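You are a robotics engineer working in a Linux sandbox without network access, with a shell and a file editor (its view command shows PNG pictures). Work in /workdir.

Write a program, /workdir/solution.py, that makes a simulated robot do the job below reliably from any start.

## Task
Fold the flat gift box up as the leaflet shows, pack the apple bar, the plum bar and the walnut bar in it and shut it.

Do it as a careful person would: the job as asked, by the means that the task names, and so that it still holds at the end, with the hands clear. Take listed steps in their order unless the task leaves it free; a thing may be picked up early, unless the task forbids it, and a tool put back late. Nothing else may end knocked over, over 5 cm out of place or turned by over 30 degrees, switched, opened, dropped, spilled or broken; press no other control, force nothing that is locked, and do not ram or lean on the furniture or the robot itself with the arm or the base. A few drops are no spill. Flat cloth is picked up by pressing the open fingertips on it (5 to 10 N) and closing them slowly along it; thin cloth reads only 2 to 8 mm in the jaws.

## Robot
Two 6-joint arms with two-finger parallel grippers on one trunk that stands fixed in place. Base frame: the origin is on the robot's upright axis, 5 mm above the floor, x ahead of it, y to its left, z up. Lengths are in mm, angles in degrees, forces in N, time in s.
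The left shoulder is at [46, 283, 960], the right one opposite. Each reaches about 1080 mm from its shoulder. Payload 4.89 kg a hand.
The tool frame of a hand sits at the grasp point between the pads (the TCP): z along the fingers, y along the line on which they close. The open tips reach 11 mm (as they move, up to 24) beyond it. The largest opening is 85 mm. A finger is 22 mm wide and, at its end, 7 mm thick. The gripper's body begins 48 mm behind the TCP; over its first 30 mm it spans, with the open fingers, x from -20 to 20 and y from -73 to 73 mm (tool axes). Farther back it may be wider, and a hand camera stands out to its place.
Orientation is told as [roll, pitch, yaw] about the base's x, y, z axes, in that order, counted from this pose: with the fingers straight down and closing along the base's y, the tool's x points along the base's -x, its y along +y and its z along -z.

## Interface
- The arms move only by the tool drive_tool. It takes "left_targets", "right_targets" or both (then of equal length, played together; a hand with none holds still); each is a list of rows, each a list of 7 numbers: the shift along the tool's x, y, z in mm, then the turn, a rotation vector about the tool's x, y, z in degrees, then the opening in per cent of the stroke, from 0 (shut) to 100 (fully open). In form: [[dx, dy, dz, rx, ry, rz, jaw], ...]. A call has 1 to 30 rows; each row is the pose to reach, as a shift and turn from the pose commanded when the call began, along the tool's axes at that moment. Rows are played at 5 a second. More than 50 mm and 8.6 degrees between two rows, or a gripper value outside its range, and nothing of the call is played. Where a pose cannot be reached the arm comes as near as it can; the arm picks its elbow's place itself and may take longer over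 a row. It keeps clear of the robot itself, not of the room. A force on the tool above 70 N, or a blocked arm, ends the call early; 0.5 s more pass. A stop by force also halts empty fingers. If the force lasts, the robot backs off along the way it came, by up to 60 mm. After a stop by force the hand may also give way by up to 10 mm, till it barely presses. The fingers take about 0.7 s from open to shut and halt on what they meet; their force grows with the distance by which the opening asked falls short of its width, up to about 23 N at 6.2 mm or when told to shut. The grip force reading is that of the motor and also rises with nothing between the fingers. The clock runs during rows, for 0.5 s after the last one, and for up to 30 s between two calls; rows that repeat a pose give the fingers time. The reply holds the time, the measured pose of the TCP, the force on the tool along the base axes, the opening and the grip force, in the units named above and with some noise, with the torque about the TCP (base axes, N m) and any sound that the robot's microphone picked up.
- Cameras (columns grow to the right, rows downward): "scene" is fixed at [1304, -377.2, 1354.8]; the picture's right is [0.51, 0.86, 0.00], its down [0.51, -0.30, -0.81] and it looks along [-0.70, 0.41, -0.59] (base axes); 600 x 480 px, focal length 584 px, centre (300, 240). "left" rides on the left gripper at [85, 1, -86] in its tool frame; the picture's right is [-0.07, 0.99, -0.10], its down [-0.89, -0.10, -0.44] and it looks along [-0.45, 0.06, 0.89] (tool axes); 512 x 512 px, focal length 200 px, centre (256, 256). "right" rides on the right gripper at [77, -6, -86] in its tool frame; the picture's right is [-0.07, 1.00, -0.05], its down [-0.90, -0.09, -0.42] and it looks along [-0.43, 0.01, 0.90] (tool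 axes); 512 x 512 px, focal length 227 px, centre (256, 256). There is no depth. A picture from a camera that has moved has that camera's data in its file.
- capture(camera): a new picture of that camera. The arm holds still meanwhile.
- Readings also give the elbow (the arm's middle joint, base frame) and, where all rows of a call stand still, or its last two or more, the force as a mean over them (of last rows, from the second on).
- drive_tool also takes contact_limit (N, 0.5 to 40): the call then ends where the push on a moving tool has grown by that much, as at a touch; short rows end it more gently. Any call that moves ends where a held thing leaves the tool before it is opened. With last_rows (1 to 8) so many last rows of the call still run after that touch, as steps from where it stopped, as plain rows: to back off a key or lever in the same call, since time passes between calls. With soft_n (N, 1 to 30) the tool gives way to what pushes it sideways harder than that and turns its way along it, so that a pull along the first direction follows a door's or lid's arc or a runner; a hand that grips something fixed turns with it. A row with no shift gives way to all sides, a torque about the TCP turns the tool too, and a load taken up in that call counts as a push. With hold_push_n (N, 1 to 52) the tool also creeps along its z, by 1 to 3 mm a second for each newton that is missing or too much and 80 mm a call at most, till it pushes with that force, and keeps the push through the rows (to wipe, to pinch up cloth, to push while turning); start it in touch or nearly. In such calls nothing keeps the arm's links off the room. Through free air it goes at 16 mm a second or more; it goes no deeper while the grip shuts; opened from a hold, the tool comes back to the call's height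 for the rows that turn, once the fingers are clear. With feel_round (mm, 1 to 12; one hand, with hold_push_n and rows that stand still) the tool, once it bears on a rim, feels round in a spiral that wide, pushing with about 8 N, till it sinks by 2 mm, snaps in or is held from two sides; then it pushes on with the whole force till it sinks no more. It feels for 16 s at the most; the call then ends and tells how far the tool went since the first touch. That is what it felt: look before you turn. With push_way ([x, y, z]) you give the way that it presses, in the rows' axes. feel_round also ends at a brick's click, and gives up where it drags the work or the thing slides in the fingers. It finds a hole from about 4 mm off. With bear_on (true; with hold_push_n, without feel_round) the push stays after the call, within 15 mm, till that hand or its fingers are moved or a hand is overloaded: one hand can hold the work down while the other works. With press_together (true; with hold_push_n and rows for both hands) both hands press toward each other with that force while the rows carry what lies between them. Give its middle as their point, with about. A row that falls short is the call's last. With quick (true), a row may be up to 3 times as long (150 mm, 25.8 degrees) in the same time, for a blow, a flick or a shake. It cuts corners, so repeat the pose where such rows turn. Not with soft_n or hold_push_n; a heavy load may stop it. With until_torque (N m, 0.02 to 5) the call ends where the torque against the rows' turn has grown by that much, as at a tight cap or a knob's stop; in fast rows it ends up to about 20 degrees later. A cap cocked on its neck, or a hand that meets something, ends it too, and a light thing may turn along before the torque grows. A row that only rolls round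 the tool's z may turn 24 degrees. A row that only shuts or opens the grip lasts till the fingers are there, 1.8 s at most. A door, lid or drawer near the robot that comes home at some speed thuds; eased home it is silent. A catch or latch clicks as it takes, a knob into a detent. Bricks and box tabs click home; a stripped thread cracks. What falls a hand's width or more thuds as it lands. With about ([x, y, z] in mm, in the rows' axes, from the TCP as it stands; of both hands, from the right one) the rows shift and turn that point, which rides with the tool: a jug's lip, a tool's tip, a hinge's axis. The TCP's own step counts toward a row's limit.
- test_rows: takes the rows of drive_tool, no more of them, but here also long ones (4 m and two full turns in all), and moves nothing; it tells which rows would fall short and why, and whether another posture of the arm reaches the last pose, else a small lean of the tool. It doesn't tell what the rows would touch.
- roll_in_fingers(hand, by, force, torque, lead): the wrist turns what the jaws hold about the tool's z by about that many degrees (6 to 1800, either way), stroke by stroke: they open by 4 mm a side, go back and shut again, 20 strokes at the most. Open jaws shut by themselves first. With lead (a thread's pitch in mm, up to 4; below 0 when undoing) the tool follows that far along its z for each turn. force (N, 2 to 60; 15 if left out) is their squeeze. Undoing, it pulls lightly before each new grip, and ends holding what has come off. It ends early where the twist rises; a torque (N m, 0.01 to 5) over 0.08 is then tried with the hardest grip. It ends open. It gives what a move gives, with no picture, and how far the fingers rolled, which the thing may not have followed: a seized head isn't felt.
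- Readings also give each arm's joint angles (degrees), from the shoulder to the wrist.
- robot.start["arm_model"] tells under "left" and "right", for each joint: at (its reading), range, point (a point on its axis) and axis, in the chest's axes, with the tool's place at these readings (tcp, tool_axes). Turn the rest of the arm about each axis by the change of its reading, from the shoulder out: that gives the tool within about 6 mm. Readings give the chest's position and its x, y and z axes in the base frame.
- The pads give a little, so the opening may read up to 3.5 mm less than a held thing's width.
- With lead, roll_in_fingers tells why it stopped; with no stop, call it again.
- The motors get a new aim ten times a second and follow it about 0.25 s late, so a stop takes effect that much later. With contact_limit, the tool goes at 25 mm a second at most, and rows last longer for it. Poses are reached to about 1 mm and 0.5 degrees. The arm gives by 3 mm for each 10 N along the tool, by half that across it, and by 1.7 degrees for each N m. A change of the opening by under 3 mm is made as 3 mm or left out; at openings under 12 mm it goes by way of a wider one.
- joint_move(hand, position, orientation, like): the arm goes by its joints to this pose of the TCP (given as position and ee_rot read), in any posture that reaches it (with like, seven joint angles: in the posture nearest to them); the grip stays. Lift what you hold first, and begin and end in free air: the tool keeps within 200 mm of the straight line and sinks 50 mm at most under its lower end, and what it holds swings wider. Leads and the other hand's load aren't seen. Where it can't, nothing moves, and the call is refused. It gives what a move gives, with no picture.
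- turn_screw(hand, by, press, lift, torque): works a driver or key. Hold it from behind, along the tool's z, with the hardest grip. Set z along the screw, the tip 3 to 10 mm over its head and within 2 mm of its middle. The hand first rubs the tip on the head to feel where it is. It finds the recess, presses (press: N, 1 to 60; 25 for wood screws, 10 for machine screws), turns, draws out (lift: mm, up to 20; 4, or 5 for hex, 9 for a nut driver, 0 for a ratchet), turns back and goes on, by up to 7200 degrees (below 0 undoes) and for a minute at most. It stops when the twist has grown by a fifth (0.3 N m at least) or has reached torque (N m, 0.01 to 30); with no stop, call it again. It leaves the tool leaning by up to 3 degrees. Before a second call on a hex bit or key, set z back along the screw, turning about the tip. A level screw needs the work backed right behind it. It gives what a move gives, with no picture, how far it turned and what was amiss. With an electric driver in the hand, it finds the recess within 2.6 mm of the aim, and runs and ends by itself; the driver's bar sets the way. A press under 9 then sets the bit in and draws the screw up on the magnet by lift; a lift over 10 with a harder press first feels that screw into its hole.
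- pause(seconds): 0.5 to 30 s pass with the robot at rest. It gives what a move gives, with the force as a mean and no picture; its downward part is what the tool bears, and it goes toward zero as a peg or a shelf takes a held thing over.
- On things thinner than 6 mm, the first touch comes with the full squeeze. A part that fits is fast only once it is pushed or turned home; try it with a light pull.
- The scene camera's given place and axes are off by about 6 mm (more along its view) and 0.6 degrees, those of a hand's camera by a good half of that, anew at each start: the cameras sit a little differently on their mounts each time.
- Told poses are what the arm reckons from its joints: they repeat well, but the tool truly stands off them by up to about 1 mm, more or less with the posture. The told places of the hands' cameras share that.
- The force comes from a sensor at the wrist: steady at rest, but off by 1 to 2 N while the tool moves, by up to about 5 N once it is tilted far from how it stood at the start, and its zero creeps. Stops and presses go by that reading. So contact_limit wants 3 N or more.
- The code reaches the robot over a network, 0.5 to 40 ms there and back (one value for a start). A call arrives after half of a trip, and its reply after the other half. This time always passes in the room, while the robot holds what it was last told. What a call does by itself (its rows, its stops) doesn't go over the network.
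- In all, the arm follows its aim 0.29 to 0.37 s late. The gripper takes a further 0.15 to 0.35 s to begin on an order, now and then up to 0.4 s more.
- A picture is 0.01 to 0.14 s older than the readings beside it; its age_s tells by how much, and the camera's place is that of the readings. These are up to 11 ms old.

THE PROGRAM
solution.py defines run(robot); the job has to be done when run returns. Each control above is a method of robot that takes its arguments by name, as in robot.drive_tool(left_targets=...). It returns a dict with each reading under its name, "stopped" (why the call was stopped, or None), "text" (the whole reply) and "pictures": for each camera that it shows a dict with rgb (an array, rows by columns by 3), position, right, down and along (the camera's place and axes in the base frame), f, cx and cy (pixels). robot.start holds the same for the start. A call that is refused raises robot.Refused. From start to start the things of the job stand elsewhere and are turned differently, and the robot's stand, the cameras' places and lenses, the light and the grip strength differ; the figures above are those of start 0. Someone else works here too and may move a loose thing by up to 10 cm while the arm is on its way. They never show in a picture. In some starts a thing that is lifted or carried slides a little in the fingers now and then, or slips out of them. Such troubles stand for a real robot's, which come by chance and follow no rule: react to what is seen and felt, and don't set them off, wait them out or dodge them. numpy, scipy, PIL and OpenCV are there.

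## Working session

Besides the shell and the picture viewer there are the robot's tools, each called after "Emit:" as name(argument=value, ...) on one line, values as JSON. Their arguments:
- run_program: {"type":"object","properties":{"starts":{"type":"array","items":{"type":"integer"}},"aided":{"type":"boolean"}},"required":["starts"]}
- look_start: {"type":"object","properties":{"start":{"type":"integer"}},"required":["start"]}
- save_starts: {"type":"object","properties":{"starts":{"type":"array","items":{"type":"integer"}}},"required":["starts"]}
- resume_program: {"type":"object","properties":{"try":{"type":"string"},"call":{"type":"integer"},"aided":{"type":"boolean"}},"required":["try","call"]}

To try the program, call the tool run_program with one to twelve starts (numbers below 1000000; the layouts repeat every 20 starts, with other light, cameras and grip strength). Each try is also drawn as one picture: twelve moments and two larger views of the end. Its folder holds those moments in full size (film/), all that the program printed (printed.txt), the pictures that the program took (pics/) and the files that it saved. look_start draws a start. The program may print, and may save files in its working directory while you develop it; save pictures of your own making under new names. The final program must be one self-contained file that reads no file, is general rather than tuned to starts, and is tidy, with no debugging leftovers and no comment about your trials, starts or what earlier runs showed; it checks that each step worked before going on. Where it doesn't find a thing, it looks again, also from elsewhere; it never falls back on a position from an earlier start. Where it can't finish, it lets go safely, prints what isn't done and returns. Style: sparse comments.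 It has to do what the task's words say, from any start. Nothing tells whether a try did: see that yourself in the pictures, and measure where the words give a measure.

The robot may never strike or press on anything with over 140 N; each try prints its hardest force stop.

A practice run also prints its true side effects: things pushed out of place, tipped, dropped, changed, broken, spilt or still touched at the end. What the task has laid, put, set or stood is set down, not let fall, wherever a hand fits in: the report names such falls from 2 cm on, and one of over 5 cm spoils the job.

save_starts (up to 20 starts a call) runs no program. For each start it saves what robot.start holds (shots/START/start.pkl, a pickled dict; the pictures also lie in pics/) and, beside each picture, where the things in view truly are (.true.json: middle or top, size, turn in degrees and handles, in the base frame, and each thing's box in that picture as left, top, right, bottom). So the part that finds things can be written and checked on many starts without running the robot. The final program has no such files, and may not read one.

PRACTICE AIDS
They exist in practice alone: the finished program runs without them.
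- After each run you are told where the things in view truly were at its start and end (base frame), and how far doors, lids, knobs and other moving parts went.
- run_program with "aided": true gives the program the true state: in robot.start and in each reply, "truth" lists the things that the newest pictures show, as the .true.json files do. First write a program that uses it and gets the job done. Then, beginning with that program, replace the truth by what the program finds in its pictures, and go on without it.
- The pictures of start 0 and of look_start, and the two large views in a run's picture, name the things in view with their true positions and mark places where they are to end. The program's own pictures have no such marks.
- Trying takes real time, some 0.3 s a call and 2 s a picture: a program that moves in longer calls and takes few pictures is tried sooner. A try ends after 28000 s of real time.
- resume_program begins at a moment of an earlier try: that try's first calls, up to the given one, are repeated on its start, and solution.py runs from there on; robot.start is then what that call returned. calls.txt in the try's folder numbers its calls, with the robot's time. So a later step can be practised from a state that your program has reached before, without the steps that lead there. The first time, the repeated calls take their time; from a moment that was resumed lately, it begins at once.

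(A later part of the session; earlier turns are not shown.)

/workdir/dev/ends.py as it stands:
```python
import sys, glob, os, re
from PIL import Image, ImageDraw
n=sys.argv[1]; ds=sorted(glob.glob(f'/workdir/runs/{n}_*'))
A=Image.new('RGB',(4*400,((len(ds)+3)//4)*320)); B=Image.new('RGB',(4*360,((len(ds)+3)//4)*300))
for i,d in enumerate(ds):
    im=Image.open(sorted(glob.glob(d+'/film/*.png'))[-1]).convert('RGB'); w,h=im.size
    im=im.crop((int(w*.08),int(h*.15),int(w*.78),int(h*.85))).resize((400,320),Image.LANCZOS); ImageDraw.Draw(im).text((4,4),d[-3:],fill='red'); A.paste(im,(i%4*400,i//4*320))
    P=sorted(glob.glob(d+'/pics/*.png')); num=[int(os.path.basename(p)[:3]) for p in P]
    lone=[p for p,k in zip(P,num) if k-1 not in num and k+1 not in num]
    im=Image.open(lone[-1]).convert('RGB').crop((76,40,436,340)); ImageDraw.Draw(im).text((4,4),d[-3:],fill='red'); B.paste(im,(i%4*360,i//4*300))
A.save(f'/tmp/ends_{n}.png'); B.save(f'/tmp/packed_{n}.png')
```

Emit:
run_program(starts=[31019,42018,53017,64016,75015,86014,97013,108012,219011,320010,431009,542008])

```text
start 31019: the program ran to its end; ended at 722 s after 426 calls; force stops 0; side effects: none; picture: runs/070_start31019/film.png
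truly, at the start (base frame, mm): flat gift box middle [658.0, 47.0, 747.0], turned -93.0 degrees; apple bar middle [444.0, 226.0, 755.0], turned -5.0 degrees; flat gift box inside top [659.0, 46.0, 749.0], turned -93.0 degrees; plum bar middle [606.0, 258.0, 755.0], turned 56.0 degrees; walnut bar middle [835.0, 303.0, 755.0], turned -179.0 degrees; leaflet middle [605.0, 422.0, 879.0], turned 12.0 degrees; flat gift box right front ear middle [540.0, -53.0, 747.0], turned to -0.0 degrees (shut 90.0, open 0.0); flat gift box right side middle [653.0, -59.0, 747.0], turned to 0.0 degrees (shut 90.0, open 0.0); flat gift box front wall middle [547.0, 52.0, 747.0], turned to -0.0 degrees (shut 90.0, open 0.0); flat gift box wall top middle [520.0, 53.0, 747.0], turned to -0.0 degrees (shut 90.0, open 0.0); flat gift box inner wall middle [493.0, 55.0, 747.0], turned to 0.0 degrees (shut 90.0, open 0.0); flat gift box right back ear middle [763.0, -64.0, 747.0], turned to 0.0 degrees (shut 90.0, open 0.0); flat gift box back wall middle [768.0, 41.0, 747.0], turned to -0.0 degrees (shut 90.0, open 0.0); flat gift box left front ear middle [551.0, 157.0, 747.0], turned to -0.0 degrees (shut 90.0, open 0.0); flat gift box left side middle [663.0, 152.0, 747.0], turned to 0.0 degrees (shut 90.0, open 0.0); flat gift box left back ear middle [773.0, 146.0, 747.0], turned to 0.0 degrees (shut 90.0, open 0.0)
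truly, at the end (base frame, mm): leaflet middle [605.0, 422.0, 879.0], turned 12.0 degrees
truly, parts that move: flat gift box right front ear turns from 90 (shut) to 0 (open) degrees: -0 at the start, -61.5 to 154 on the way, 89.6 at the end; flat gift box right side turns from 90 (shut) to 0 (open) degrees: 0 at the start, 0 to 155.5 on the way, 89.8 at the end; flat gift box front wall turns from 90 (shut) to 0 (open) degrees: -0 at the start, -0 to 90.6 on the way, 89.4 at the end; flat gift box wall top turns from 90 (shut) to 0 (open) degrees: -0 at the start, -0 to 93.7 on the way, 92.1 at the end; flat gift box inner wall turns from 90 (shut) to 0 (open) degrees: 0 at the start, 0 to 125 on the way, 87 at the end; flat gift box right back ear turns from 90 (shut) to 0 (open) degrees: 0 at the start, -61.5 to 162.1 on the way, 91.5 at the end; flat gift box back wall turns from 90 (shut) to 0 (open) degrees: -0 at the start, -0.2 to 90.6 on the way, 90.2 at the end; flat gift box left front ear turns from 90 (shut) to 0 (open) degrees: -0 at the start, -60.3 to 153.6 on the way, 89.6 at the end

start 42018: the program ran to its end; ended at 673 s after 389 calls; force stops 0; side effects: none; picture: runs/070_start42018/film.png
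truly, at the start (base frame, mm): flat gift box middle [548.0, -170.0, 740.0], turned -105.0 degrees; apple bar middle [569.0, 24.0, 748.0], turned -90.0 degrees; flat gift box inside top [550.0, -171.0, 742.0], turned -105.0 degrees; plum bar middle [818.0, -31.0, 748.0], turned 1.0 degrees; walnut bar middle [436.0, 95.0, 748.0], turned 164.0 degrees; leaflet middle [690.0, 184.0, 872.0], turned -12.0 degrees; flat gift box right back ear middle [628.0, -301.0, 740.0], turned to 0.0 degrees (shut 90.0, open 0.0); flat gift box left front ear middle [467.0, -39.0, 740.0], turned to -0.0 degrees (shut 90.0, open 0.0); flat gift box right side middle [521.0, -272.0, 740.0], turned to 0.0 degrees (shut 90.0, open 0.0); flat gift box left side middle [576.0, -68.0, 740.0], turned to 0.0 degrees (shut 90.0, open 0.0); flat gift box right lid wing middle [736.0, -320.0, 740.0], turned to 0.0 degrees (shut 90.0, open 0.0); flat gift box back wall middle [655.0, -199.0, 740.0], turned to -0.0 degrees (shut 90.0, open 0.0); flat gift box lid middle [757.0, -227.0, 740.0], turned to 0.0 degrees (shut 90.0, open 0.0); flat gift box left back ear middle [682.0, -97.0, 740.0], turned to 0.0 degrees (shut 90.0, open 0.0); flat gift box right front ear middle [412.0, -243.0, 740.0], turned to -0.0 degrees (shut 90.0, open 0.0); flat gift box front wall middle [442.0, -142.0, 740.0], turned to -0.0 degrees (shut 90.0, open 0.0)
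truly, at the end (base frame, mm): flat gift box right lid wing middle [538.0, -269.0, 769.0], turned to 87.9 degrees (shut 90.0, open 0.0); flat gift box right side middle [536.0, -273.0, 765.0], turned to 90.1 degrees (shut 90.0, open 0.0); flat gift box wall top middle [461.0, -183.0, 788.0], turned to 91.9 degrees (shut 90.0, open 0.0); flat gift box lid middle [549.0, -192.0, 788.0], turned to 90.1 degrees (shut 90.0, open 0.0); leaflet middle [690.0, 184.0, 872.0], turned -12.0 degrees; flat gift box lid flap middle [468.0, -184.0, 768.0], turned to 90.1 degrees (shut 90.0, open 0.0); flat gift box front wall middle [458.0, -183.0, 765.0], turned to 89.4 degrees (shut 90.0, open 0.0); flat gift box inner wall middle [465.0, -184.0, 765.0], turned to 87.2 degrees (shut 90.0, open 0.0)
truly, parts that move: flat gift box right back ear turns from 90 (shut) to 0 (open) degrees: 0 at the start, -64 to 162.6 on the way, 91.4 at the end; flat gift box left front ear turns from 90 (shut) to 0 (open) degrees: -0 at the start, -57.1 to 153 on the way, 89.6 at the end; flat gift box right side turns from 90 (shut) to 0 (open) degrees: 0 at the start, 0 to 156.3 on the way, 90.1 at the end; flat gift box left side turns from 90 (shut) to 0 (open) degrees: 0 at the start, 0 to 154.2 on the way, 90.5 at the end; flat gift box right lid wing turns from 90 (shut) to 0 (open) degrees: 0 at the start, 0 to 144.2 on the way, 87.9 at the end; flat gift box back wall turns from 90 (shut) to 0 (open) degrees: -0 at the start, -0.1 to 90.6 on the way, 90.3 at the end; flat gift box lid turns from 90 (shut) to 0 (open) degrees: 0 at the start, -1.2 to 90.1 on the way, 90.1 at the end; flat gift box left back ear turns from 90 (shut) to 0 (open) degrees: 0 at the start, -57.1 to 161.7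 on the way, 91.7 at the end

start 53017: the program ran to its end; ended at 685 s after 401 calls; force stops 0; side effects: none; picture: runs/070_start53017/film.png
truly, at the start (base frame, mm): flat gift box middle [638.0, -97.0, 732.0], turned -99.0 degrees; apple bar middle [474.0, 144.0, 740.0], turned -79.0 degrees; flat gift box inside top [640.0, -98.0, 734.0], turned -99.0 degrees; plum bar middle [781.0, 149.0, 740.0], turned -137.0 degrees; walnut bar middle [606.0, 123.0, 740.0], turned 168.0 degrees; leaflet middle [685.0, 330.0, 864.0], turned -2.0 degrees; flat gift box right front ear middle [510.0, -184.0, 732.0], turned to -0.0 degrees (shut 90.0, open 0.0); flat gift box right side middle [621.0, -202.0, 732.0], turned to 0.0 degrees (shut 90.0, open 0.0); flat gift box front wall middle [528.0, -80.0, 732.0], turned to -0.0 degrees (shut 90.0, open 0.0); flat gift box wall top middle [501.0, -76.0, 732.0], turned to -0.0 degrees (shut 90.0, open 0.0); flat gift box inner wall middle [475.0, -71.0, 732.0], turned to 0.0 degrees (shut 90.0, open 0.0); flat gift box left front ear middle [543.0, 24.0, 732.0], turned to -0.0 degrees (shut 90.0, open 0.0); flat gift box right back ear middle [730.0, -219.0, 732.0], turned to 0.0 degrees (shut 90.0, open 0.0); flat gift box back wall middle [747.0, -115.0, 732.0], turned to -0.0 degrees (shut 90.0, open 0.0); flat gift box left side middle [654.0, 7.0, 732.0], turned to 0.0 degrees (shut 90.0, open 0.0); flat gift box right lid wing middle [840.0, -226.0, 732.0], turned to 0.0 degrees (shut 90.0, open 0.0)
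truly, at the end (base frame, mm): leaflet middle [685.0, 330.0, 864.0], turned -2.0 degrees
truly, parts that move: flat gift box right front ear turns from 90 (shut) to 0 (open) degrees: -0 at the start, -58.5 to 154 on the way, 89.6 at the end; flat gift box right side turns from 90 (shut) to 0 (open) degrees: 0 at the start, 0 to 154.6 on the way, 89.7 at the end; flat gift box front wall turns from 90 (shut) to 0 (open) degrees: -0 at the start, -0 to 90.6 on the way, 89.4 at the end; flat gift box wall top turns from 90 (shut) to 0 (open) degrees: -0 at the start, -0.2 to 91.7 on the way, 90.2 at the end; flat gift box inner wall turns from 90 (shut) to 0 (open) degrees: 0 at the start, 0 to 127 on the way, 88.9 at the end; flat gift box left front ear turns from 90 (shut) to 0 (open) degrees: -0 at the start, -53.2 to 152.7 on the way, 89.6 at the end; flat gift box right back ear turns from 90 (shut) to 0 (open) degrees: 0 at the start, -58.5 to 162.6 on the way, 91.5 at the end; flat gift box back wall turns from 90 (shut) to 0 (open) degrees: -0 at the start, -0.1 to 90.6 on the way, 90.4 at the end

start 64016: the program ran to its end; ended at 642 s after 370 calls; force stops 0; side effects: none; picture: runs/070_start64016/film.png
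truly, at the start (base frame, mm): flat gift box middle [671.0, -94.0, 740.0], turned -89.0 degrees; apple bar middle [466.0, 148.0, 746.0], turned -8.0 degrees; flat gift box inside top [673.0, -94.0, 741.0], turned -89.0 degrees; plum bar middle [623.0, 125.0, 746.0], turned 125.0 degrees; walnut bar middle [768.0, 143.0, 746.0], turned -78.0 degrees; leaflet middle [638.0, 310.0, 871.0], turned 5.0 degrees; flat gift box right front ear middle [560.0, -201.0, 740.0], turned to -0.0 degrees (shut 90.0, open 0.0); flat gift box right side middle [673.0, -199.0, 740.0], turned to 0.0 degrees (shut 90.0, open 0.0); flat gift box front wall middle [560.0, -95.0, 740.0], turned to -0.0 degrees (shut 90.0, open 0.0); flat gift box wall top middle [533.0, -96.0, 740.0], turned to -0.0 degrees (shut 90.0, open 0.0); flat gift box inner wall middle [506.0, -96.0, 740.0], turned to 0.0 degrees (shut 90.0, open 0.0); flat gift box right back ear middle [783.0, -198.0, 740.0], turned to 0.0 degrees (shut 90.0, open 0.0); flat gift box left front ear middle [557.0, 10.0, 740.0], turned to -0.0 degrees (shut 90.0, open 0.0); flat gift box back wall middle [782.0, -92.0, 740.0], turned to -0.0 degrees (shut 90.0, open 0.0); flat gift box left side middle [670.0, 12.0, 740.0], turned to 0.0 degrees (shut 90.0, open 0.0); flat gift box right lid wing middle [892.0, -186.0, 740.0], turned to 0.0 degrees (shut 90.0, open 0.0)
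truly, at the end (base frame, mm): leaflet middle [638.0, 310.0, 871.0], turned 5.0 degrees
truly, parts that move: flat gift box right front ear turns from 90 (shut) to 0 (open) degrees: -0 at the start, -58.4 to 154.3 on the way, 89.6 at the end; flat gift box right side turns from 90 (shut) to 0 (open) degrees: 0 at the start, 0 to 154.6 on the way, 90 at the end; flat gift box front wall turns from 90 (shut) to 0 (open) degrees: -0 at the start, -0 to 90.6 on the way, 89.4 at the end; flat gift box wall top turns from 90 (shut) to 0 (open) degrees: -0 at the start, -0.3 to 92.4 on the way, 91 at the end; flat gift box inner wall turns from 90 (shut) to 0 (open) degrees: 0 at the start, 0 to 128.1 on the way, 88.2 at the end; flat gift box right back ear turns from 90 (shut) to 0 (open) degrees: 0 at the start, -58.4 to 162 on the way, 91.5 at the end; flat gift box left front ear turns from 90 (shut) to 0 (open) degrees: -0 at the start, -59.5 to 153.4 on the way, 89.6 at the end; flat gift box back wall turns from 90 (shut) to 0 (open) degrees: -0 at the start, -1.7 to 90.6 on the way, 90.4 at the end

start 75015: the program ran to its end; ended at 720 s after 419 calls; force stops 0; side effects: none; picture: runs/070_start75015/film.png
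truly, at the start (base frame, mm): flat gift box middle [377.0, -64.0, 739.0], turned -73.0 degrees; apple bar middle [514.0, 144.0, 746.0], turned -164.0 degrees; flat gift box inside top [379.0, -64.0, 740.0], turned -73.0 degrees; plum bar middle [781.0, 73.0, 746.0], turned 79.0 degrees; walnut bar middle [628.0, 162.0, 746.0], turned -177.0 degrees; flat gift box right back ear middle [513.0, -133.0, 739.0], turned to 0.0 degrees (shut 90.0, open 0.0); leaflet middle [511.0, 327.0, 870.0], turned 1.0 degrees; flat gift box right lid wing middle [615.0, -93.0, 739.0], turned to 0.0 degrees (shut 90.0, open 0.0); flat gift box lid middle [584.0, -2.0, 739.0], turned to 0.0 degrees (shut 90.0, open 0.0); flat gift box back wall middle [483.0, -32.0, 739.0], turned to -0.0 degrees (shut 90.0, open 0.0); flat gift box right side middle [408.0, -165.0, 739.0], turned to 0.0 degrees (shut 90.0, open 0.0); flat gift box lid flap middle [681.0, 27.0, 739.0], turned to 0.0 degrees (shut 90.0, open 0.0); flat gift box left lid wing middle [560.0, 91.0, 739.0], turned to 0.0 degrees (shut 90.0, open 0.0); flat gift box left back ear middle [452.0, 68.0, 739.0], turned to 0.0 degrees (shut 90.0, open 0.0); flat gift box right front ear middle [300.0, -198.0, 739.0], turned to -0.0 degrees (shut 90.0, open 0.0); flat gift box left side middle [347.0, 37.0, 739.0], turned to 0.0 degrees (shut 90.0, open 0.0)
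truly, at the end (base frame, mm): leaflet middle [511.0, 327.0, 870.0], turned 1.0 degrees; fruit press ram middle [691.0, 696.0, 1232.0], slid to -0.0 (shut 0.0, open 100.0); flat gift box wall top middle [472.0, -169.0, 787.0], turned to 91.8 degrees (shut 90.0, open 0.0)
truly, parts that move: flat gift box right back ear turns from 90 (shut) to 0 (open) degrees: 0 at the start, -56 to 160.7 on the way, 91.7 at the end; flat gift box right lid wing turns from 90 (shut) to 0 (open) degrees: 0 at the start, 0 to 140.8 on the way, 87.8 at the end; flat gift box lid turns from 90 (shut) to 0 (open) degrees: 0 at the start, -1 to 90.3 on the way, 90.3 at the end; flat gift box back wall turns from 90 (shut) to 0 (open) degrees: -0 at the start, -0.1 to 90.6 on the way, 90.1 at the end; flat gift box right side turns from 90 (shut) to 0 (open) degrees: 0 at the start, 0 to 153.9 on the way, 90 at the end; flat gift box lid flap turns from 90 (shut) to 0 (open) degrees: 0 at the start, 0 to 136.8 on the way, 89.9 at the end; flat gift box left lid wing turns from 90 (shut) to 0 (open) degrees: 0 at the start, 0 to 142.7 on the way, 87.9 at the end; flat gift box left back ear turns from 90 (shut) to 0 (open) degrees: 0 at the start, -62.4 to 163.4 on the way, 92.2 at the end

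start 86014: the program ran to its end; ended at 656 s after 376 calls; force stops 0; side effects: none; picture: runs/070_start86014/film.png
truly, at the start (base frame, mm): flat gift box middle [625.0, -200.0, 740.0], turned -104.0 degrees; apple bar middle [549.0, 32.0, 747.0], turned 62.0 degrees; flat gift box inside top [626.0, -200.0, 741.0], turned -104.0 degrees; plum bar middle [780.0, 20.0, 747.0], turned -31.0 degrees; walnut bar middle [665.0, 4.0, 747.0], turned -160.0 degrees; leaflet middle [775.0, 190.0, 871.0], turned -6.0 degrees; flat gift box left front ear middle [540.0, -71.0, 740.0], turned to -0.0 degrees (shut 90.0, open 0.0); flat gift box left side middle [649.0, -97.0, 740.0], turned to 0.0 degrees (shut 90.0, open 0.0); flat gift box right side middle [600.0, -302.0, 740.0], turned to 0.0 degrees (shut 90.0, open 0.0); flat gift box right back ear middle [707.0, -328.0, 740.0], turned to 0.0 degrees (shut 90.0, open 0.0); flat gift box right front ear middle [491.0, -276.0, 740.0], turned to -0.0 degrees (shut 90.0, open 0.0); flat gift box back wall middle [732.0, -226.0, 740.0], turned to -0.0 degrees (shut 90.0, open 0.0); flat gift box front wall middle [517.0, -174.0, 740.0], turned to -0.0 degrees (shut 90.0, open 0.0); flat gift box left back ear middle [756.0, -123.0, 740.0], turned to 0.0 degrees (shut 90.0, open 0.0); flat gift box wall top middle [490.0, -167.0, 740.0], turned to -0.0 degrees (shut 90.0, open 0.0); flat gift box inner wall middle [464.0, -161.0, 740.0], turned to 0.0 degrees (shut 90.0, open 0.0)
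truly, at the end (base frame, mm): flat gift box right lid wing middle [538.0, -260.0, 769.0], turned to 87.8 degrees (shut 90.0, open 0.0); flat gift box right side middle [536.0, -263.0, 764.0], turned to 89.9 degrees (shut 90.0, open 0.0); flat gift box wall top middle [462.0, -173.0, 788.0], turned to 91.9 degrees (shut 90.0, open 0.0); flat gift box lid middle [549.0, -183.0, 787.0], turned to 90.0 degrees (shut 90.0, open 0.0); flat gift box lid flap middle [469.0, -174.0, 767.0], turned to 90.2 degrees (shut 90.0, open 0.0); flat gift box front wall middle [458.0, -173.0, 764.0], turned to 89.4 degrees (shut 90.0, open 0.0); flat gift box inner wall middle [465.0, -174.0, 764.0], turned to 87.2 degrees (shut 90.0, open 0.0)
truly, parts that move: flat gift box left front ear turns from 90 (shut) to 0 (open) degrees: -0 at the start, -55.7 to 152.7 on the way, 89.6 at the end; flat gift box left side turns from 90 (shut) to 0 (open) degrees: 0 at the start, 0 to 153.8 on the way, 90.2 at the end; flat gift box right side turns from 90 (shut) to 0 (open) degrees: 0 at the start, 0 to 155.3 on the way, 89.9 at the end; flat gift box right back ear turns from 90 (shut) to 0 (open) degrees: 0 at the start, -60.6 to 162.6 on the way, 91.5 at the end; flat gift box right front ear turns from 90 (shut) to 0 (open) degrees: -0 at the start, -60.7 to 153.9 on the way, 89.6 at the end; flat gift box back wall turns from 90 (shut) to 0 (open) degrees: -0 at the start, -0 to 90.6 on the way, 90.3 at the end; flat gift box front wall turns from 90 (shut) to 0 (open) degrees: -0 at the start, -0 to 90.6 on the way, 89.4 at the end; flat gift box left back ear turns from 90 (shut) to 0 (open) degrees: 0 at the start, -55.7 to 161.9 on the way, 91.3 at the end

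start 97013: the program ran to its end; ended at 689 s after 409 calls; force stops 0; side effects: none; picture: runs/070_start97013/film.png
truly, at the start (base frame, mm): flat gift box middle [523.0, -177.0, 744.0], turned -133.0 degrees; apple bar middle [694.0, -9.0, 752.0], turned 8.0 degrees; flat gift box inside top [524.0, -179.0, 745.0], turned -133.0 degrees; plum bar middle [499.0, 58.0, 752.0], turned -92.0 degrees; walnut bar middle [612.0, 71.0, 752.0], turned -12.0 degrees; flat gift box back wall middle [605.0, -253.0, 744.0], turned to -0.0 degrees (shut 90.0, open 0.0); flat gift box lid middle [682.0, -324.0, 744.0], turned to -0.0 degrees (shut 90.0, open 0.0); leaflet middle [642.0, 228.0, 875.0], turned -9.0 degrees; flat gift box right back ear middle [533.0, -330.0, 744.0], turned to 0.0 degrees (shut 90.0, open 0.0); flat gift box right lid wing middle [620.0, -397.0, 744.0], turned to 0.0 degrees (shut 90.0, open 0.0); flat gift box left back ear middle [676.0, -175.0, 744.0], turned to 0.0 degrees (shut 90.0, open 0.0); flat gift box left lid wing middle [749.0, -256.0, 744.0], turned to 0.0 degrees (shut 90.0, open 0.0); flat gift box lid flap middle [756.0, -393.0, 744.0], turned to 0.0 degrees (shut 90.0, open 0.0); flat gift box right side middle [452.0, -255.0, 744.0], turned to 0.0 degrees (shut 90.0, open 0.0); flat gift box left side middle [595.0, -100.0, 744.0], turned to -0.0 degrees (shut 90.0, open 0.0); flat gift box left front ear middle [512.0, -24.0, 744.0], turned to -0.0 degrees (shut 90.0, open 0.0)
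truly, at the end (base frame, mm): flat gift box inside top [515.0, -173.0, 745.0], turned -102.0 degrees; leaflet middle [642.0, 228.0, 875.0], turned -9.0 degrees; flat gift box right lid wing middle [498.0, -249.0, 772.0], turned to 87.8 degrees (shut 90.0, open 0.0); flat gift box right side middle [496.0, -252.0, 768.0], turned to 89.8 degrees (shut 90.0, open 0.0); flat gift box lid middle [518.0, -173.0, 791.0], turned to 90.6 degrees (shut 90.0, open 0.0); flat gift box wall top middle [431.0, -155.0, 792.0], turned to 92.0 degrees (shut 90.0, open 0.0)
truly, parts that move: flat gift box back wall turns from 90 (shut) to 0 (open) degrees: -0 at the start, -0.2 to 90.6 on the way, 90.2 at the end; flat gift box lid turns from 90 (shut) to 0 (open) degrees: -0 at the start, -1.4 to 90.6 on the way, 90.6 at the end; flat gift box right back ear turns from 90 (shut) to 0 (open) degrees: 0 at the start, -63.7 to 163.8 on the way, 92.4 at the end; flat gift box right lid wing turns from 90 (shut) to 0 (open) degrees: 0 at the start, 0 to 141.8 on the way, 87.8 at the end; flat gift box left back ear turns from 90 (shut) to 0 (open) degrees: 0 at the start, -57.5 to 162.2 on the way, 91.4 at the end; flat gift box left lid wing turns from 90 (shut) to 0 (open) degrees: 0 at the start, 0 to 142.7 on the way, 87.9 at the end; flat gift box lid flap turns from 90 (shut) to 0 (open) degrees: 0 at the start, 0 to 140.1 on the way, 89.7 at the end; flat gift box right side turns from 90 (shut) to 0 (open) degrees: 0 at the start, 0 to 156.2 on the way, 89.8 at the end

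start 108012: the program ran to its end; ended at 723 s after 449 calls; force stops 0; side effects: none; picture: runs/070_start108012/film.png
truly, at the start (base frame, mm): flat gift box middle [610.0, -245.0, 744.0], turned -109.0 degrees; apple bar middle [818.0, -75.0, 751.0], turned -115.0 degrees; flat gift box inside top [612.0, -246.0, 746.0], turned -109.0 degrees; plum bar middle [682.0, -20.0, 751.0], turned 2.0 degrees; walnut bar middle [483.0, -17.0, 751.0], turned 86.0 degrees; leaflet middle [709.0, 132.0, 875.0], turned -6.0 degrees; flat gift box right side middle [576.0, -345.0, 744.0], turned to 0.0 degrees (shut 90.0, open 0.0); flat gift box right front ear middle [470.0, -308.0, 744.0], turned to -0.0 degrees (shut 90.0, open 0.0); flat gift box right back ear middle [680.0, -381.0, 744.0], turned to 0.0 degrees (shut 90.0, open 0.0); flat gift box front wall middle [506.0, -209.0, 744.0], turned to -0.0 degrees (shut 90.0, open 0.0); flat gift box wall top middle [480.0, -200.0, 744.0], turned to -0.0 degrees (shut 90.0, open 0.0); flat gift box inner wall middle [454.0, -191.0, 744.0], turned to 0.0 degrees (shut 90.0, open 0.0); flat gift box back wall middle [715.0, -282.0, 744.0], turned to -0.0 degrees (shut 90.0, open 0.0); flat gift box right lid wing middle [786.0, -408.0, 744.0], turned to 0.0 degrees (shut 90.0, open 0.0); flat gift box left side middle [645.0, -146.0, 744.0], turned to 0.0 degrees (shut 90.0, open 0.0); flat gift box left front ear middle [539.0, -109.0, 744.0], turned to -0.0 degrees (shut 90.0, open 0.0)
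truly, at the end (base frame, mm): flat gift box inside top [506.0, -270.0, 746.0], turned -111.0 degrees; flat gift box right lid wing middle [478.0, -343.0, 773.0], turned to 87.9 degrees (shut 90.0, open 0.0); flat gift box right side middle [475.0, -346.0, 768.0], turned to 90.1 degrees (shut 90.0, open 0.0); flat gift box lid middle [509.0, -272.0, 791.0], turned to 90.4 degrees (shut 90.0, open 0.0); flat gift box wall top middle [426.0, -240.0, 792.0], turned to 92.2 degrees (shut 90.0, open 0.0); flat gift box lid flap middle [433.0, -242.0, 771.0], turned to 89.8 degrees (shut 90.0, open 0.0); flat gift box back wall middle [585.0, -301.0, 768.0], turned to 90.2 degrees (shut 90.0, open 0.0); flat gift box inner wall middle [430.0, -241.0, 768.0], turned to 87.0 degrees (shut 90.0, open 0.0); flat gift box front wall middle [423.0, -239.0, 768.0], turned to 89.4 degrees (shut 90.0, open 0.0); flat gift box left lid wing middle [534.0, -198.0, 773.0], turned to 87.8 degrees (shut 90.0, open 0.0); flat gift box left side middle [534.0, -194.0, 768.0], turned to 89.8 degrees (shut 90.0, open 0.0)
truly, parts that move: flat gift box right side turns from 90 (shut) to 0 (open) degrees: 0 at the start, 0 to 155.7 on the way, 90.1 at the end; flat gift box right front ear turns from 90 (shut) to 0 (open) degrees: -0 at the start, -62.1 to 153.4 on the way, 89.6 at the end; flat gift box right back ear turns from 90 (shut) to 0 (open) degrees: 0 at the start, -62 to 161.4 on the way, 91.2 at the end; flat gift box front wall turns from 90 (shut) to 0 (open) degrees: -0 at the start, -0 to 90.6 on the way, 89.4 at the end; flat gift box wall top turns from 90 (shut) to 0 (open) degrees: -0 at the start, -0.1 to 93.7 on the way, 92.2 at the end; flat gift box inner wall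 turns from 90 (shut) to 0 (open) degrees: 0 at the start, 0 to 127.6 on the way, 87 at the end; flat gift box back wall turns from 90 (shut) to 0 (open) degrees: -0 at the start, -0 to 90.6 on the way, 90.2 at the end; flat gift box right lid wing turns from 90 (shut) to 0 (open) degrees: 0 at the start, 0 to 140.6 on the way, 87.9 at the end

start 219011: the program ran to its end; ended at 683 s after 406 calls; force stops 0; side effects: none; picture: runs/070_start219011/film.png
truly, at the start (base frame, mm): flat gift box middle [548.0, -312.0, 738.0], turned -100.0 degrees; apple bar middle [699.0, -55.0, 745.0], turned -141.0 degrees; flat gift box inside top [549.0, -313.0, 740.0], turned -100.0 degrees; plum bar middle [512.0, -19.0, 745.0], turned 166.0 degrees; walnut bar middle [909.0, -127.0, 745.0], turned 55.0 degrees; leaflet middle [672.0, 117.0, 869.0], turned -8.0 degrees; flat gift box right side middle [530.0, -417.0, 738.0], turned to 0.0 degrees (shut 90.0, open 0.0); flat gift box right back ear middle [639.0, -435.0, 738.0], turned to 0.0 degrees (shut 90.0, open 0.0); flat gift box back wall middle [657.0, -331.0, 738.0], turned to -0.0 degrees (shut 90.0, open 0.0); flat gift box right front ear middle [419.0, -397.0, 738.0], turned to -0.0 degrees (shut 90.0, open 0.0); flat gift box front wall middle [439.0, -294.0, 738.0], turned to -0.0 degrees (shut 90.0, open 0.0); flat gift box wall top middle [412.0, -289.0, 738.0], turned to -0.0 degrees (shut 90.0, open 0.0); flat gift box left side middle [566.0, -208.0, 738.0], turned to 0.0 degrees (shut 90.0, open 0.0); flat gift box left back ear middle [674.0, -227.0, 738.0], turned to 0.0 degrees (shut 90.0, open 0.0); flat gift box inner wall middle [385.0, -284.0, 738.0], turned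 to 0.0 degrees (shut 90.0, open 0.0); flat gift box right lid wing middle [748.0, -444.0, 738.0], turned to 0.0 degrees (shut 90.0, open 0.0)
truly, at the end (base frame, mm): flat gift box inside top [456.0, -257.0, 740.0], turned -112.0 degrees; flat gift box right lid wing middle [427.0, -329.0, 767.0], turned to 87.7 degrees (shut 90.0, open 0.0); flat gift box right side middle [424.0, -332.0, 762.0], turned to 89.5 degrees (shut 90.0, open 0.0); flat gift box lid middle [459.0, -258.0, 786.0], turned to 90.1 degrees (shut 90.0, open 0.0); flat gift box back wall middle [535.0, -289.0, 762.0], turned to 90.1 degrees (shut 90.0, open 0.0); flat gift box wall top middle [377.0, -225.0, 786.0], turned to 92.1 degrees (shut 90.0, open 0.0); flat gift box lid flap middle [384.0, -228.0, 766.0], turned to 90.1 degrees (shut 90.0, open 0.0); flat gift box inner wall middle [381.0, -226.0, 762.0], turned to 87.1 degrees (shut 90.0, open 0.0); flat gift box front wall middle [374.0, -224.0, 762.0], turned to 89.4 degrees (shut 90.0, open 0.0); flat gift box left lid wing middle [486.0, -185.0, 767.0], turned to 88.0 degrees (shut 90.0, open 0.0); flat gift box left side middle [485.0, -181.0, 762.0], turned to 90.6 degrees (shut 90.0, open 0.0)
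truly, parts that move: flat gift box right side turns from 90 (shut) to 0 (open) degrees: 0 at the start, 0 to 154.4 on the way, 89.5 at the end; flat gift box right back ear turns from 90 (shut) to 0 (open) degrees: 0 at the start, -57.8 to 163.1 on the way, 91.9 at the end; flat gift box back wall turns from 90 (shut) to 0 (open) degrees: -0 at the start, -0 to 90.6 on the way, 90.1 at the end; flat gift box right front ear turns from 90 (shut) to 0 (open) degrees: -0 at the start, -57.8 to 155.1 on the way, 89.6 at the end; flat gift box front wall turns from 90 (shut) to 0 (open) degrees: -0 at the start, -0 to 90.7 on the way, 89.4 at the end; flat gift box wall top turns from 90 (shut) to 0 (open) degrees: -0 at the start, -0.3 to 93.7 on the way, 92.1 at the end; flat gift box left side turns from 90 (shut) to 0 (open) degrees: 0 at the start, 0 to 154.2 on the way, 90.6 at the end; flat gift box left back ear turns from 90 (shut) to 0 (open) degrees: 0 at the start, -57 to 161.2 on the way, 91 at the end

start 320010: the program ran to its end; ended at 660 s after 386 calls; force stops 0; side effects: none; picture: runs/070_start320010/film.png
truly, at the start (base frame, mm): flat gift box middle [672.0, -142.0, 737.0], turned -50.0 degrees; apple bar middle [774.0, 172.0, 744.0], turned -2.0 degrees; flat gift box inside top [673.0, -141.0, 739.0], turned -50.0 degrees; plum bar middle [671.0, 85.0, 744.0], turned 11.0 degrees; walnut bar middle [463.0, 65.0, 744.0], turned -169.0 degrees; leaflet middle [612.0, 298.0, 869.0], turned 11.0 degrees; flat gift box inner wall middle [546.0, -249.0, 737.0], turned to 0.0 degrees (shut 90.0, open 0.0); flat gift box wall top middle [567.0, -232.0, 737.0], turned to -0.0 degrees (shut 90.0, open 0.0); flat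 gift box front wall middle [587.0, -214.0, 737.0], turned to -0.0 degrees (shut 90.0, open 0.0); flat gift box right front ear middle [655.0, -295.0, 737.0], turned to -0.0 degrees (shut 90.0, open 0.0); flat gift box left front ear middle [518.0, -135.0, 737.0], turned to -0.0 degrees (shut 90.0, open 0.0); flat gift box right side middle [740.0, -222.0, 737.0], turned to 0.0 degrees (shut 90.0, open 0.0); flat gift box left side middle [603.0, -61.0, 737.0], turned to 0.0 degrees (shut 90.0, open 0.0); flat gift box left lid wing middle [777.0, 73.0, 737.0], turned to 0.0 degrees (shut 90.0, open 0.0); flat gift box left back ear middle [687.0, 10.0, 737.0], turned to 0.0 degrees (shut 90.0, open 0.0); flat gift box back wall middle [756.0, -70.0, 737.0], turned to -0.0 degrees (shut 90.0, open 0.0)
truly, at the end (base frame, mm): leaflet middle [612.0, 298.0, 869.0], turned 11.0 degrees; flat gift box wall top middle [439.0, -210.0, 785.0], turned to 92.2 degrees (shut 90.0, open 0.0); flat gift box right lid wing middle [552.0, -237.0, 766.0], turned to 87.9 degrees (shut 90.0, open 0.0); flat gift box front wall middle [437.0, -212.0, 762.0], turned to 89.4 degrees (shut 90.0, open 0.0); flat gift box right side middle [552.0, -241.0, 762.0], turned to 90.2 degrees (shut 90.0, open 0.0); flat gift box lid flap middle [446.0, -207.0, 765.0], turned to 90.2 degrees (shut 90.0, open 0.0); flat gift box inner wall middle [443.0, -209.0, 762.0], turned to 86.9 degrees (shut 90.0, open 0.0); flat gift box lid middle [517.0, -168.0, 785.0], turned to 90.1 degrees (shut 90.0, open 0.0)
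truly, parts that move: flat gift box inner wall turns from 90 (shut) to 0 (open) degrees: 0 at the start, 0 to 129.8 on the way, 86.9 at the end; flat gift box wall top turns from 90 (shut) to 0 (open) degrees: -0 at the start, -0 to 93.9 on the way, 92.2 at the end; flat gift box front wall turns from 90 (shut) to 0 (open) degrees: -0 at the start, -0 to 90.6 on the way, 89.4 at the end; flat gift box right front ear turns from 90 (shut) to 0 (open) degrees: -0 at the start, -54.2 to 153.2 on the way, 89.6 at the end; flat gift box left front ear turns from 90 (shut) to 0 (open) degrees: -0 at the start, -59.5 to 154 on the way, 89.6 at the end; flat gift box right side turns from 90 (shut) to 0 (open) degrees: 0 at the start, 0 to 153.4 on the way, 90.2 at the end; flat gift box left side turns from 90 (shut) to 0 (open) degrees: 0 at the start, 0 to 154.9 on the way, 90.1 at the end; flat gift box left lid wing turns from 90 (shut) to 0 (open) degrees: 0 at the start, 0 to 145.8 on the way, 87.9 at the end

start 431009: the program ran to its end; ended at 694 s after 402 calls; force stops 0; side effects: none; picture: runs/070_start431009/film.png
truly, at the start (base frame, mm): flat gift box middle [658.0, -171.0, 743.0], turned -89.0 degrees; apple bar middle [549.0, 22.0, 750.0], turned -61.0 degrees; flat gift box inside top [660.0, -171.0, 745.0], turned -89.0 degrees; plum bar middle [652.0, 35.0, 750.0], turned 92.0 degrees; walnut bar middle [883.0, 18.0, 750.0], turned -104.0 degrees; leaflet middle [701.0, 211.0, 874.0], turned -2.0 degrees; flat gift box right front ear middle [548.0, -279.0, 743.0], turned to -0.0 degrees (shut 90.0, open 0.0); flat gift box inner wall middle [493.0, -175.0, 743.0], turned to 0.0 degrees (shut 90.0, open 0.0);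 flat gift box wall top middle [520.0, -175.0, 743.0], turned to -0.0 degrees (shut 90.0, open 0.0); flat gift box front wall middle [547.0, -174.0, 743.0], turned to -0.0 degrees (shut 90.0, open 0.0); flat gift box right side middle [661.0, -277.0, 743.0], turned to 0.0 degrees (shut 90.0, open 0.0); flat gift box left side middle [655.0, -66.0, 743.0], turned to 0.0 degrees (shut 90.0, open 0.0); flat gift box left front ear middle [543.0, -68.0, 743.0], turned to -0.0 degrees (shut 90.0, open 0.0); flat gift box left back ear middle [766.0, -63.0, 743.0], turned to 0.0 degrees (shut 90.0, open 0.0); flat gift box right back ear middle [771.0, -274.0, 743.0], turned to 0.0 degrees (shut 90.0, open 0.0)
truly, at the end (base frame, mm): flat gift box right lid wing middle [553.0, -271.0, 772.0], turned to 87.8 degrees (shut 90.0, open 0.0); flat gift box right side middle [550.0, -274.0, 767.0], turned to 89.9 degrees (shut 90.0, open 0.0); flat gift box wall top middle [482.0, -179.0, 791.0], turned to 92.2 degrees (shut 90.0, open 0.0); leaflet middle [701.0, 211.0, 874.0], turned -2.0 degrees; flat gift box lid middle [569.0, -195.0, 790.0], turned to 90.7 degrees (shut 90.0, open 0.0); flat gift box lid flap middle [489.0, -181.0, 770.0], turned to 89.4 degrees (shut 90.0, open 0.0); flat gift box front wall middle [479.0, -179.0, 767.0], turned to 89.4 degrees (shut 90.0, open 0.0); flat gift box inner wall middle [486.0, -180.0, 767.0], turned to 87.0 degrees (shut 90.0, open 0.0)
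truly, parts that move: flat gift box right front ear turns from 90 (shut) to 0 (open) degrees: -0 at the start, -56.9 to 154.2 on the way, 89.6 at the end; flat gift box inner wall turns from 90 (shut) to 0 (open) degrees: 0 at the start, 0 to 127.3 on the way, 87 at the end; flat gift box wall top turns from 90 (shut) to 0 (open) degrees: -0 at the start, -0.1 to 93.8 on the way, 92.2 at the end; flat gift box front wall turns from 90 (shut) to 0 (open) degrees: -0 at the start, -0 to 90.6 on the way, 89.4 at the end; flat gift box right side turns from 90 (shut) to 0 (open) degrees: 0 at the start, 0 to 154.2 on the way, 89.9 at the end; flat gift box left side turns from 90 (shut) to 0 (open) degrees: 0 at the start, 0 to 153.6 on the way, 90 at the end; flat gift box left front ear turns from 90 (shut) to 0 (open) degrees: -0 at the start, -54.9 to 154.4 on the way, 89.6 at the end; flat gift box left back ear turns from 90 (shut) to 0 (open) degrees: 0 at the start, -54.8 to 161 on the way, 90.9 at the end

start 542008: the program ran to its end; ended at 701 s after 429 calls; force stops 0; side effects: none; picture: runs/070_start542008/film.png
truly, at the start (base frame, mm): flat gift box middle [423.0, -217.0, 748.0], turned -105.0 degrees; apple bar middle [453.0, 5.0, 756.0], turned 150.0 degrees; flat gift box inside top [425.0, -218.0, 750.0], turned -105.0 degrees; plum bar middle [786.0, -59.0, 756.0], turned 142.0 degrees; walnut bar middle [618.0, -29.0, 756.0], turned -169.0 degrees; leaflet middle [599.0, 164.0, 879.0], turned -16.0 degrees; flat gift box right lid wing middle [610.0, -366.0, 748.0], turned to 0.0 degrees (shut 90.0, open 0.0); flat gift box right back ear middle [502.0, -348.0, 748.0], turned to 0.0 degrees (shut 90.0, open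 0.0); flat gift box lid middle [632.0, -273.0, 748.0], turned to 0.0 degrees (shut 90.0, open 0.0); flat gift box lid flap middle [729.0, -299.0, 748.0], turned to 0.0 degrees (shut 90.0, open 0.0); flat gift box back wall middle [530.0, -246.0, 748.0], turned to -0.0 degrees (shut 90.0, open 0.0); flat gift box left lid wing middle [660.0, -182.0, 748.0], turned to 0.0 degrees (shut 90.0, open 0.0); flat gift box right side middle [396.0, -319.0, 748.0], turned to 0.0 degrees (shut 90.0, open 0.0); flat gift box left side middle [450.0, -115.0, 748.0], turned to 0.0 degrees (shut 90.0, open 0.0); flat gift box left back ear middle [557.0, -144.0, 748.0], turned to 0.0 degrees (shut 90.0, open 0.0); flat gift box left front ear middle [342.0, -86.0, 748.0], turned to -0.0 degrees (shut 90.0, open 0.0)
truly, at the end (base frame, mm): flat gift box inside top [477.0, -196.0, 750.0], turned -103.0 degrees; flat gift box right lid wing middle [459.0, -271.0, 777.0], turned to 87.9 degrees (shut 90.0, open 0.0); flat gift box right side middle [457.0, -274.0, 772.0], turned to 90.3 degrees (shut 90.0, open 0.0); leaflet middle [599.0, 164.0, 879.0], turned -16.0 degrees; flat gift box lid middle [480.0, -196.0, 796.0], turned to 90.1 degrees (shut 90.0, open 0.0); flat gift box wall top middle [394.0, -176.0, 796.0], turned to 92.2 degrees (shut 90.0, open 0.0); flat gift box back wall middle [560.0, -215.0, 772.0], turned to 90.4 degrees (shut 90.0, open 0.0); flat gift box lid flap middle [401.0, -178.0, 775.0], turned to 90.2 degrees (shut 90.0, open 0.0); flat gift box inner wall middle [398.0, -177.0, 772.0], turned to 86.9 degrees (shut 90.0, open 0.0); flat gift box front wall middle [391.0, -175.0, 772.0], turned to 89.4 degrees (shut 90.0, open 0.0)
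truly, parts that move: flat gift box right lid wing turns from 90 (shut) to 0 (open) degrees: 0 at the start, 0 to 143.6 on the way, 87.9 at the end; flat gift box right back ear turns from 90 (shut) to 0 (open) degrees: 0 at the start, -60.2 to 162.5 on the way, 92.9 at the end; flat gift box lid turns from 90 (shut) to 0 (open) degrees: 0 at the start, -1.3 to 90.1 on the way, 90.1 at the end; flat gift box lid flap turns from 90 (shut) to 0 (open) degrees: 0 at the start, 0 to 139.2 on the way, 90.2 at the end; flat gift box back wall turns from 90 (shut) to 0 (open) degrees: -0 at the start, -0 to 90.6 on the way, 90.4 at the end; flat gift box left lid wing turns from 90 (shut) to 0 (open) degrees: 0 at the start, 0 to 144.9 on the way, 87.9 at the end; flat gift box right side turns from 90 (shut) to 0 (open) degrees: 0 at the start, 0 to 155.1 on the way, 90.3 at the end; flat gift box left side turns from 90 (shut) to 0 (open) degrees: 0 at the start, 0 to 153.5 on the way, 90.3 at the end
```

```bash
cd /workdir; python3 dev/ends.py 070; cmp solution.py runs/070_start31019/solution.py && echo same; md5sum solution.py; ls runs | tail -15
```

```text
same
f4e4c792c25cf0d15312073afc685e8a  solution.py
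067_start48122
067_start730503
067_start9146
070_start108012
070_start219011
070_start31019
070_start320010
070_start42018
070_start431009
070_start53017
070_start542008
070_start64016
070_start75015
070_start86014
070_start97013
```

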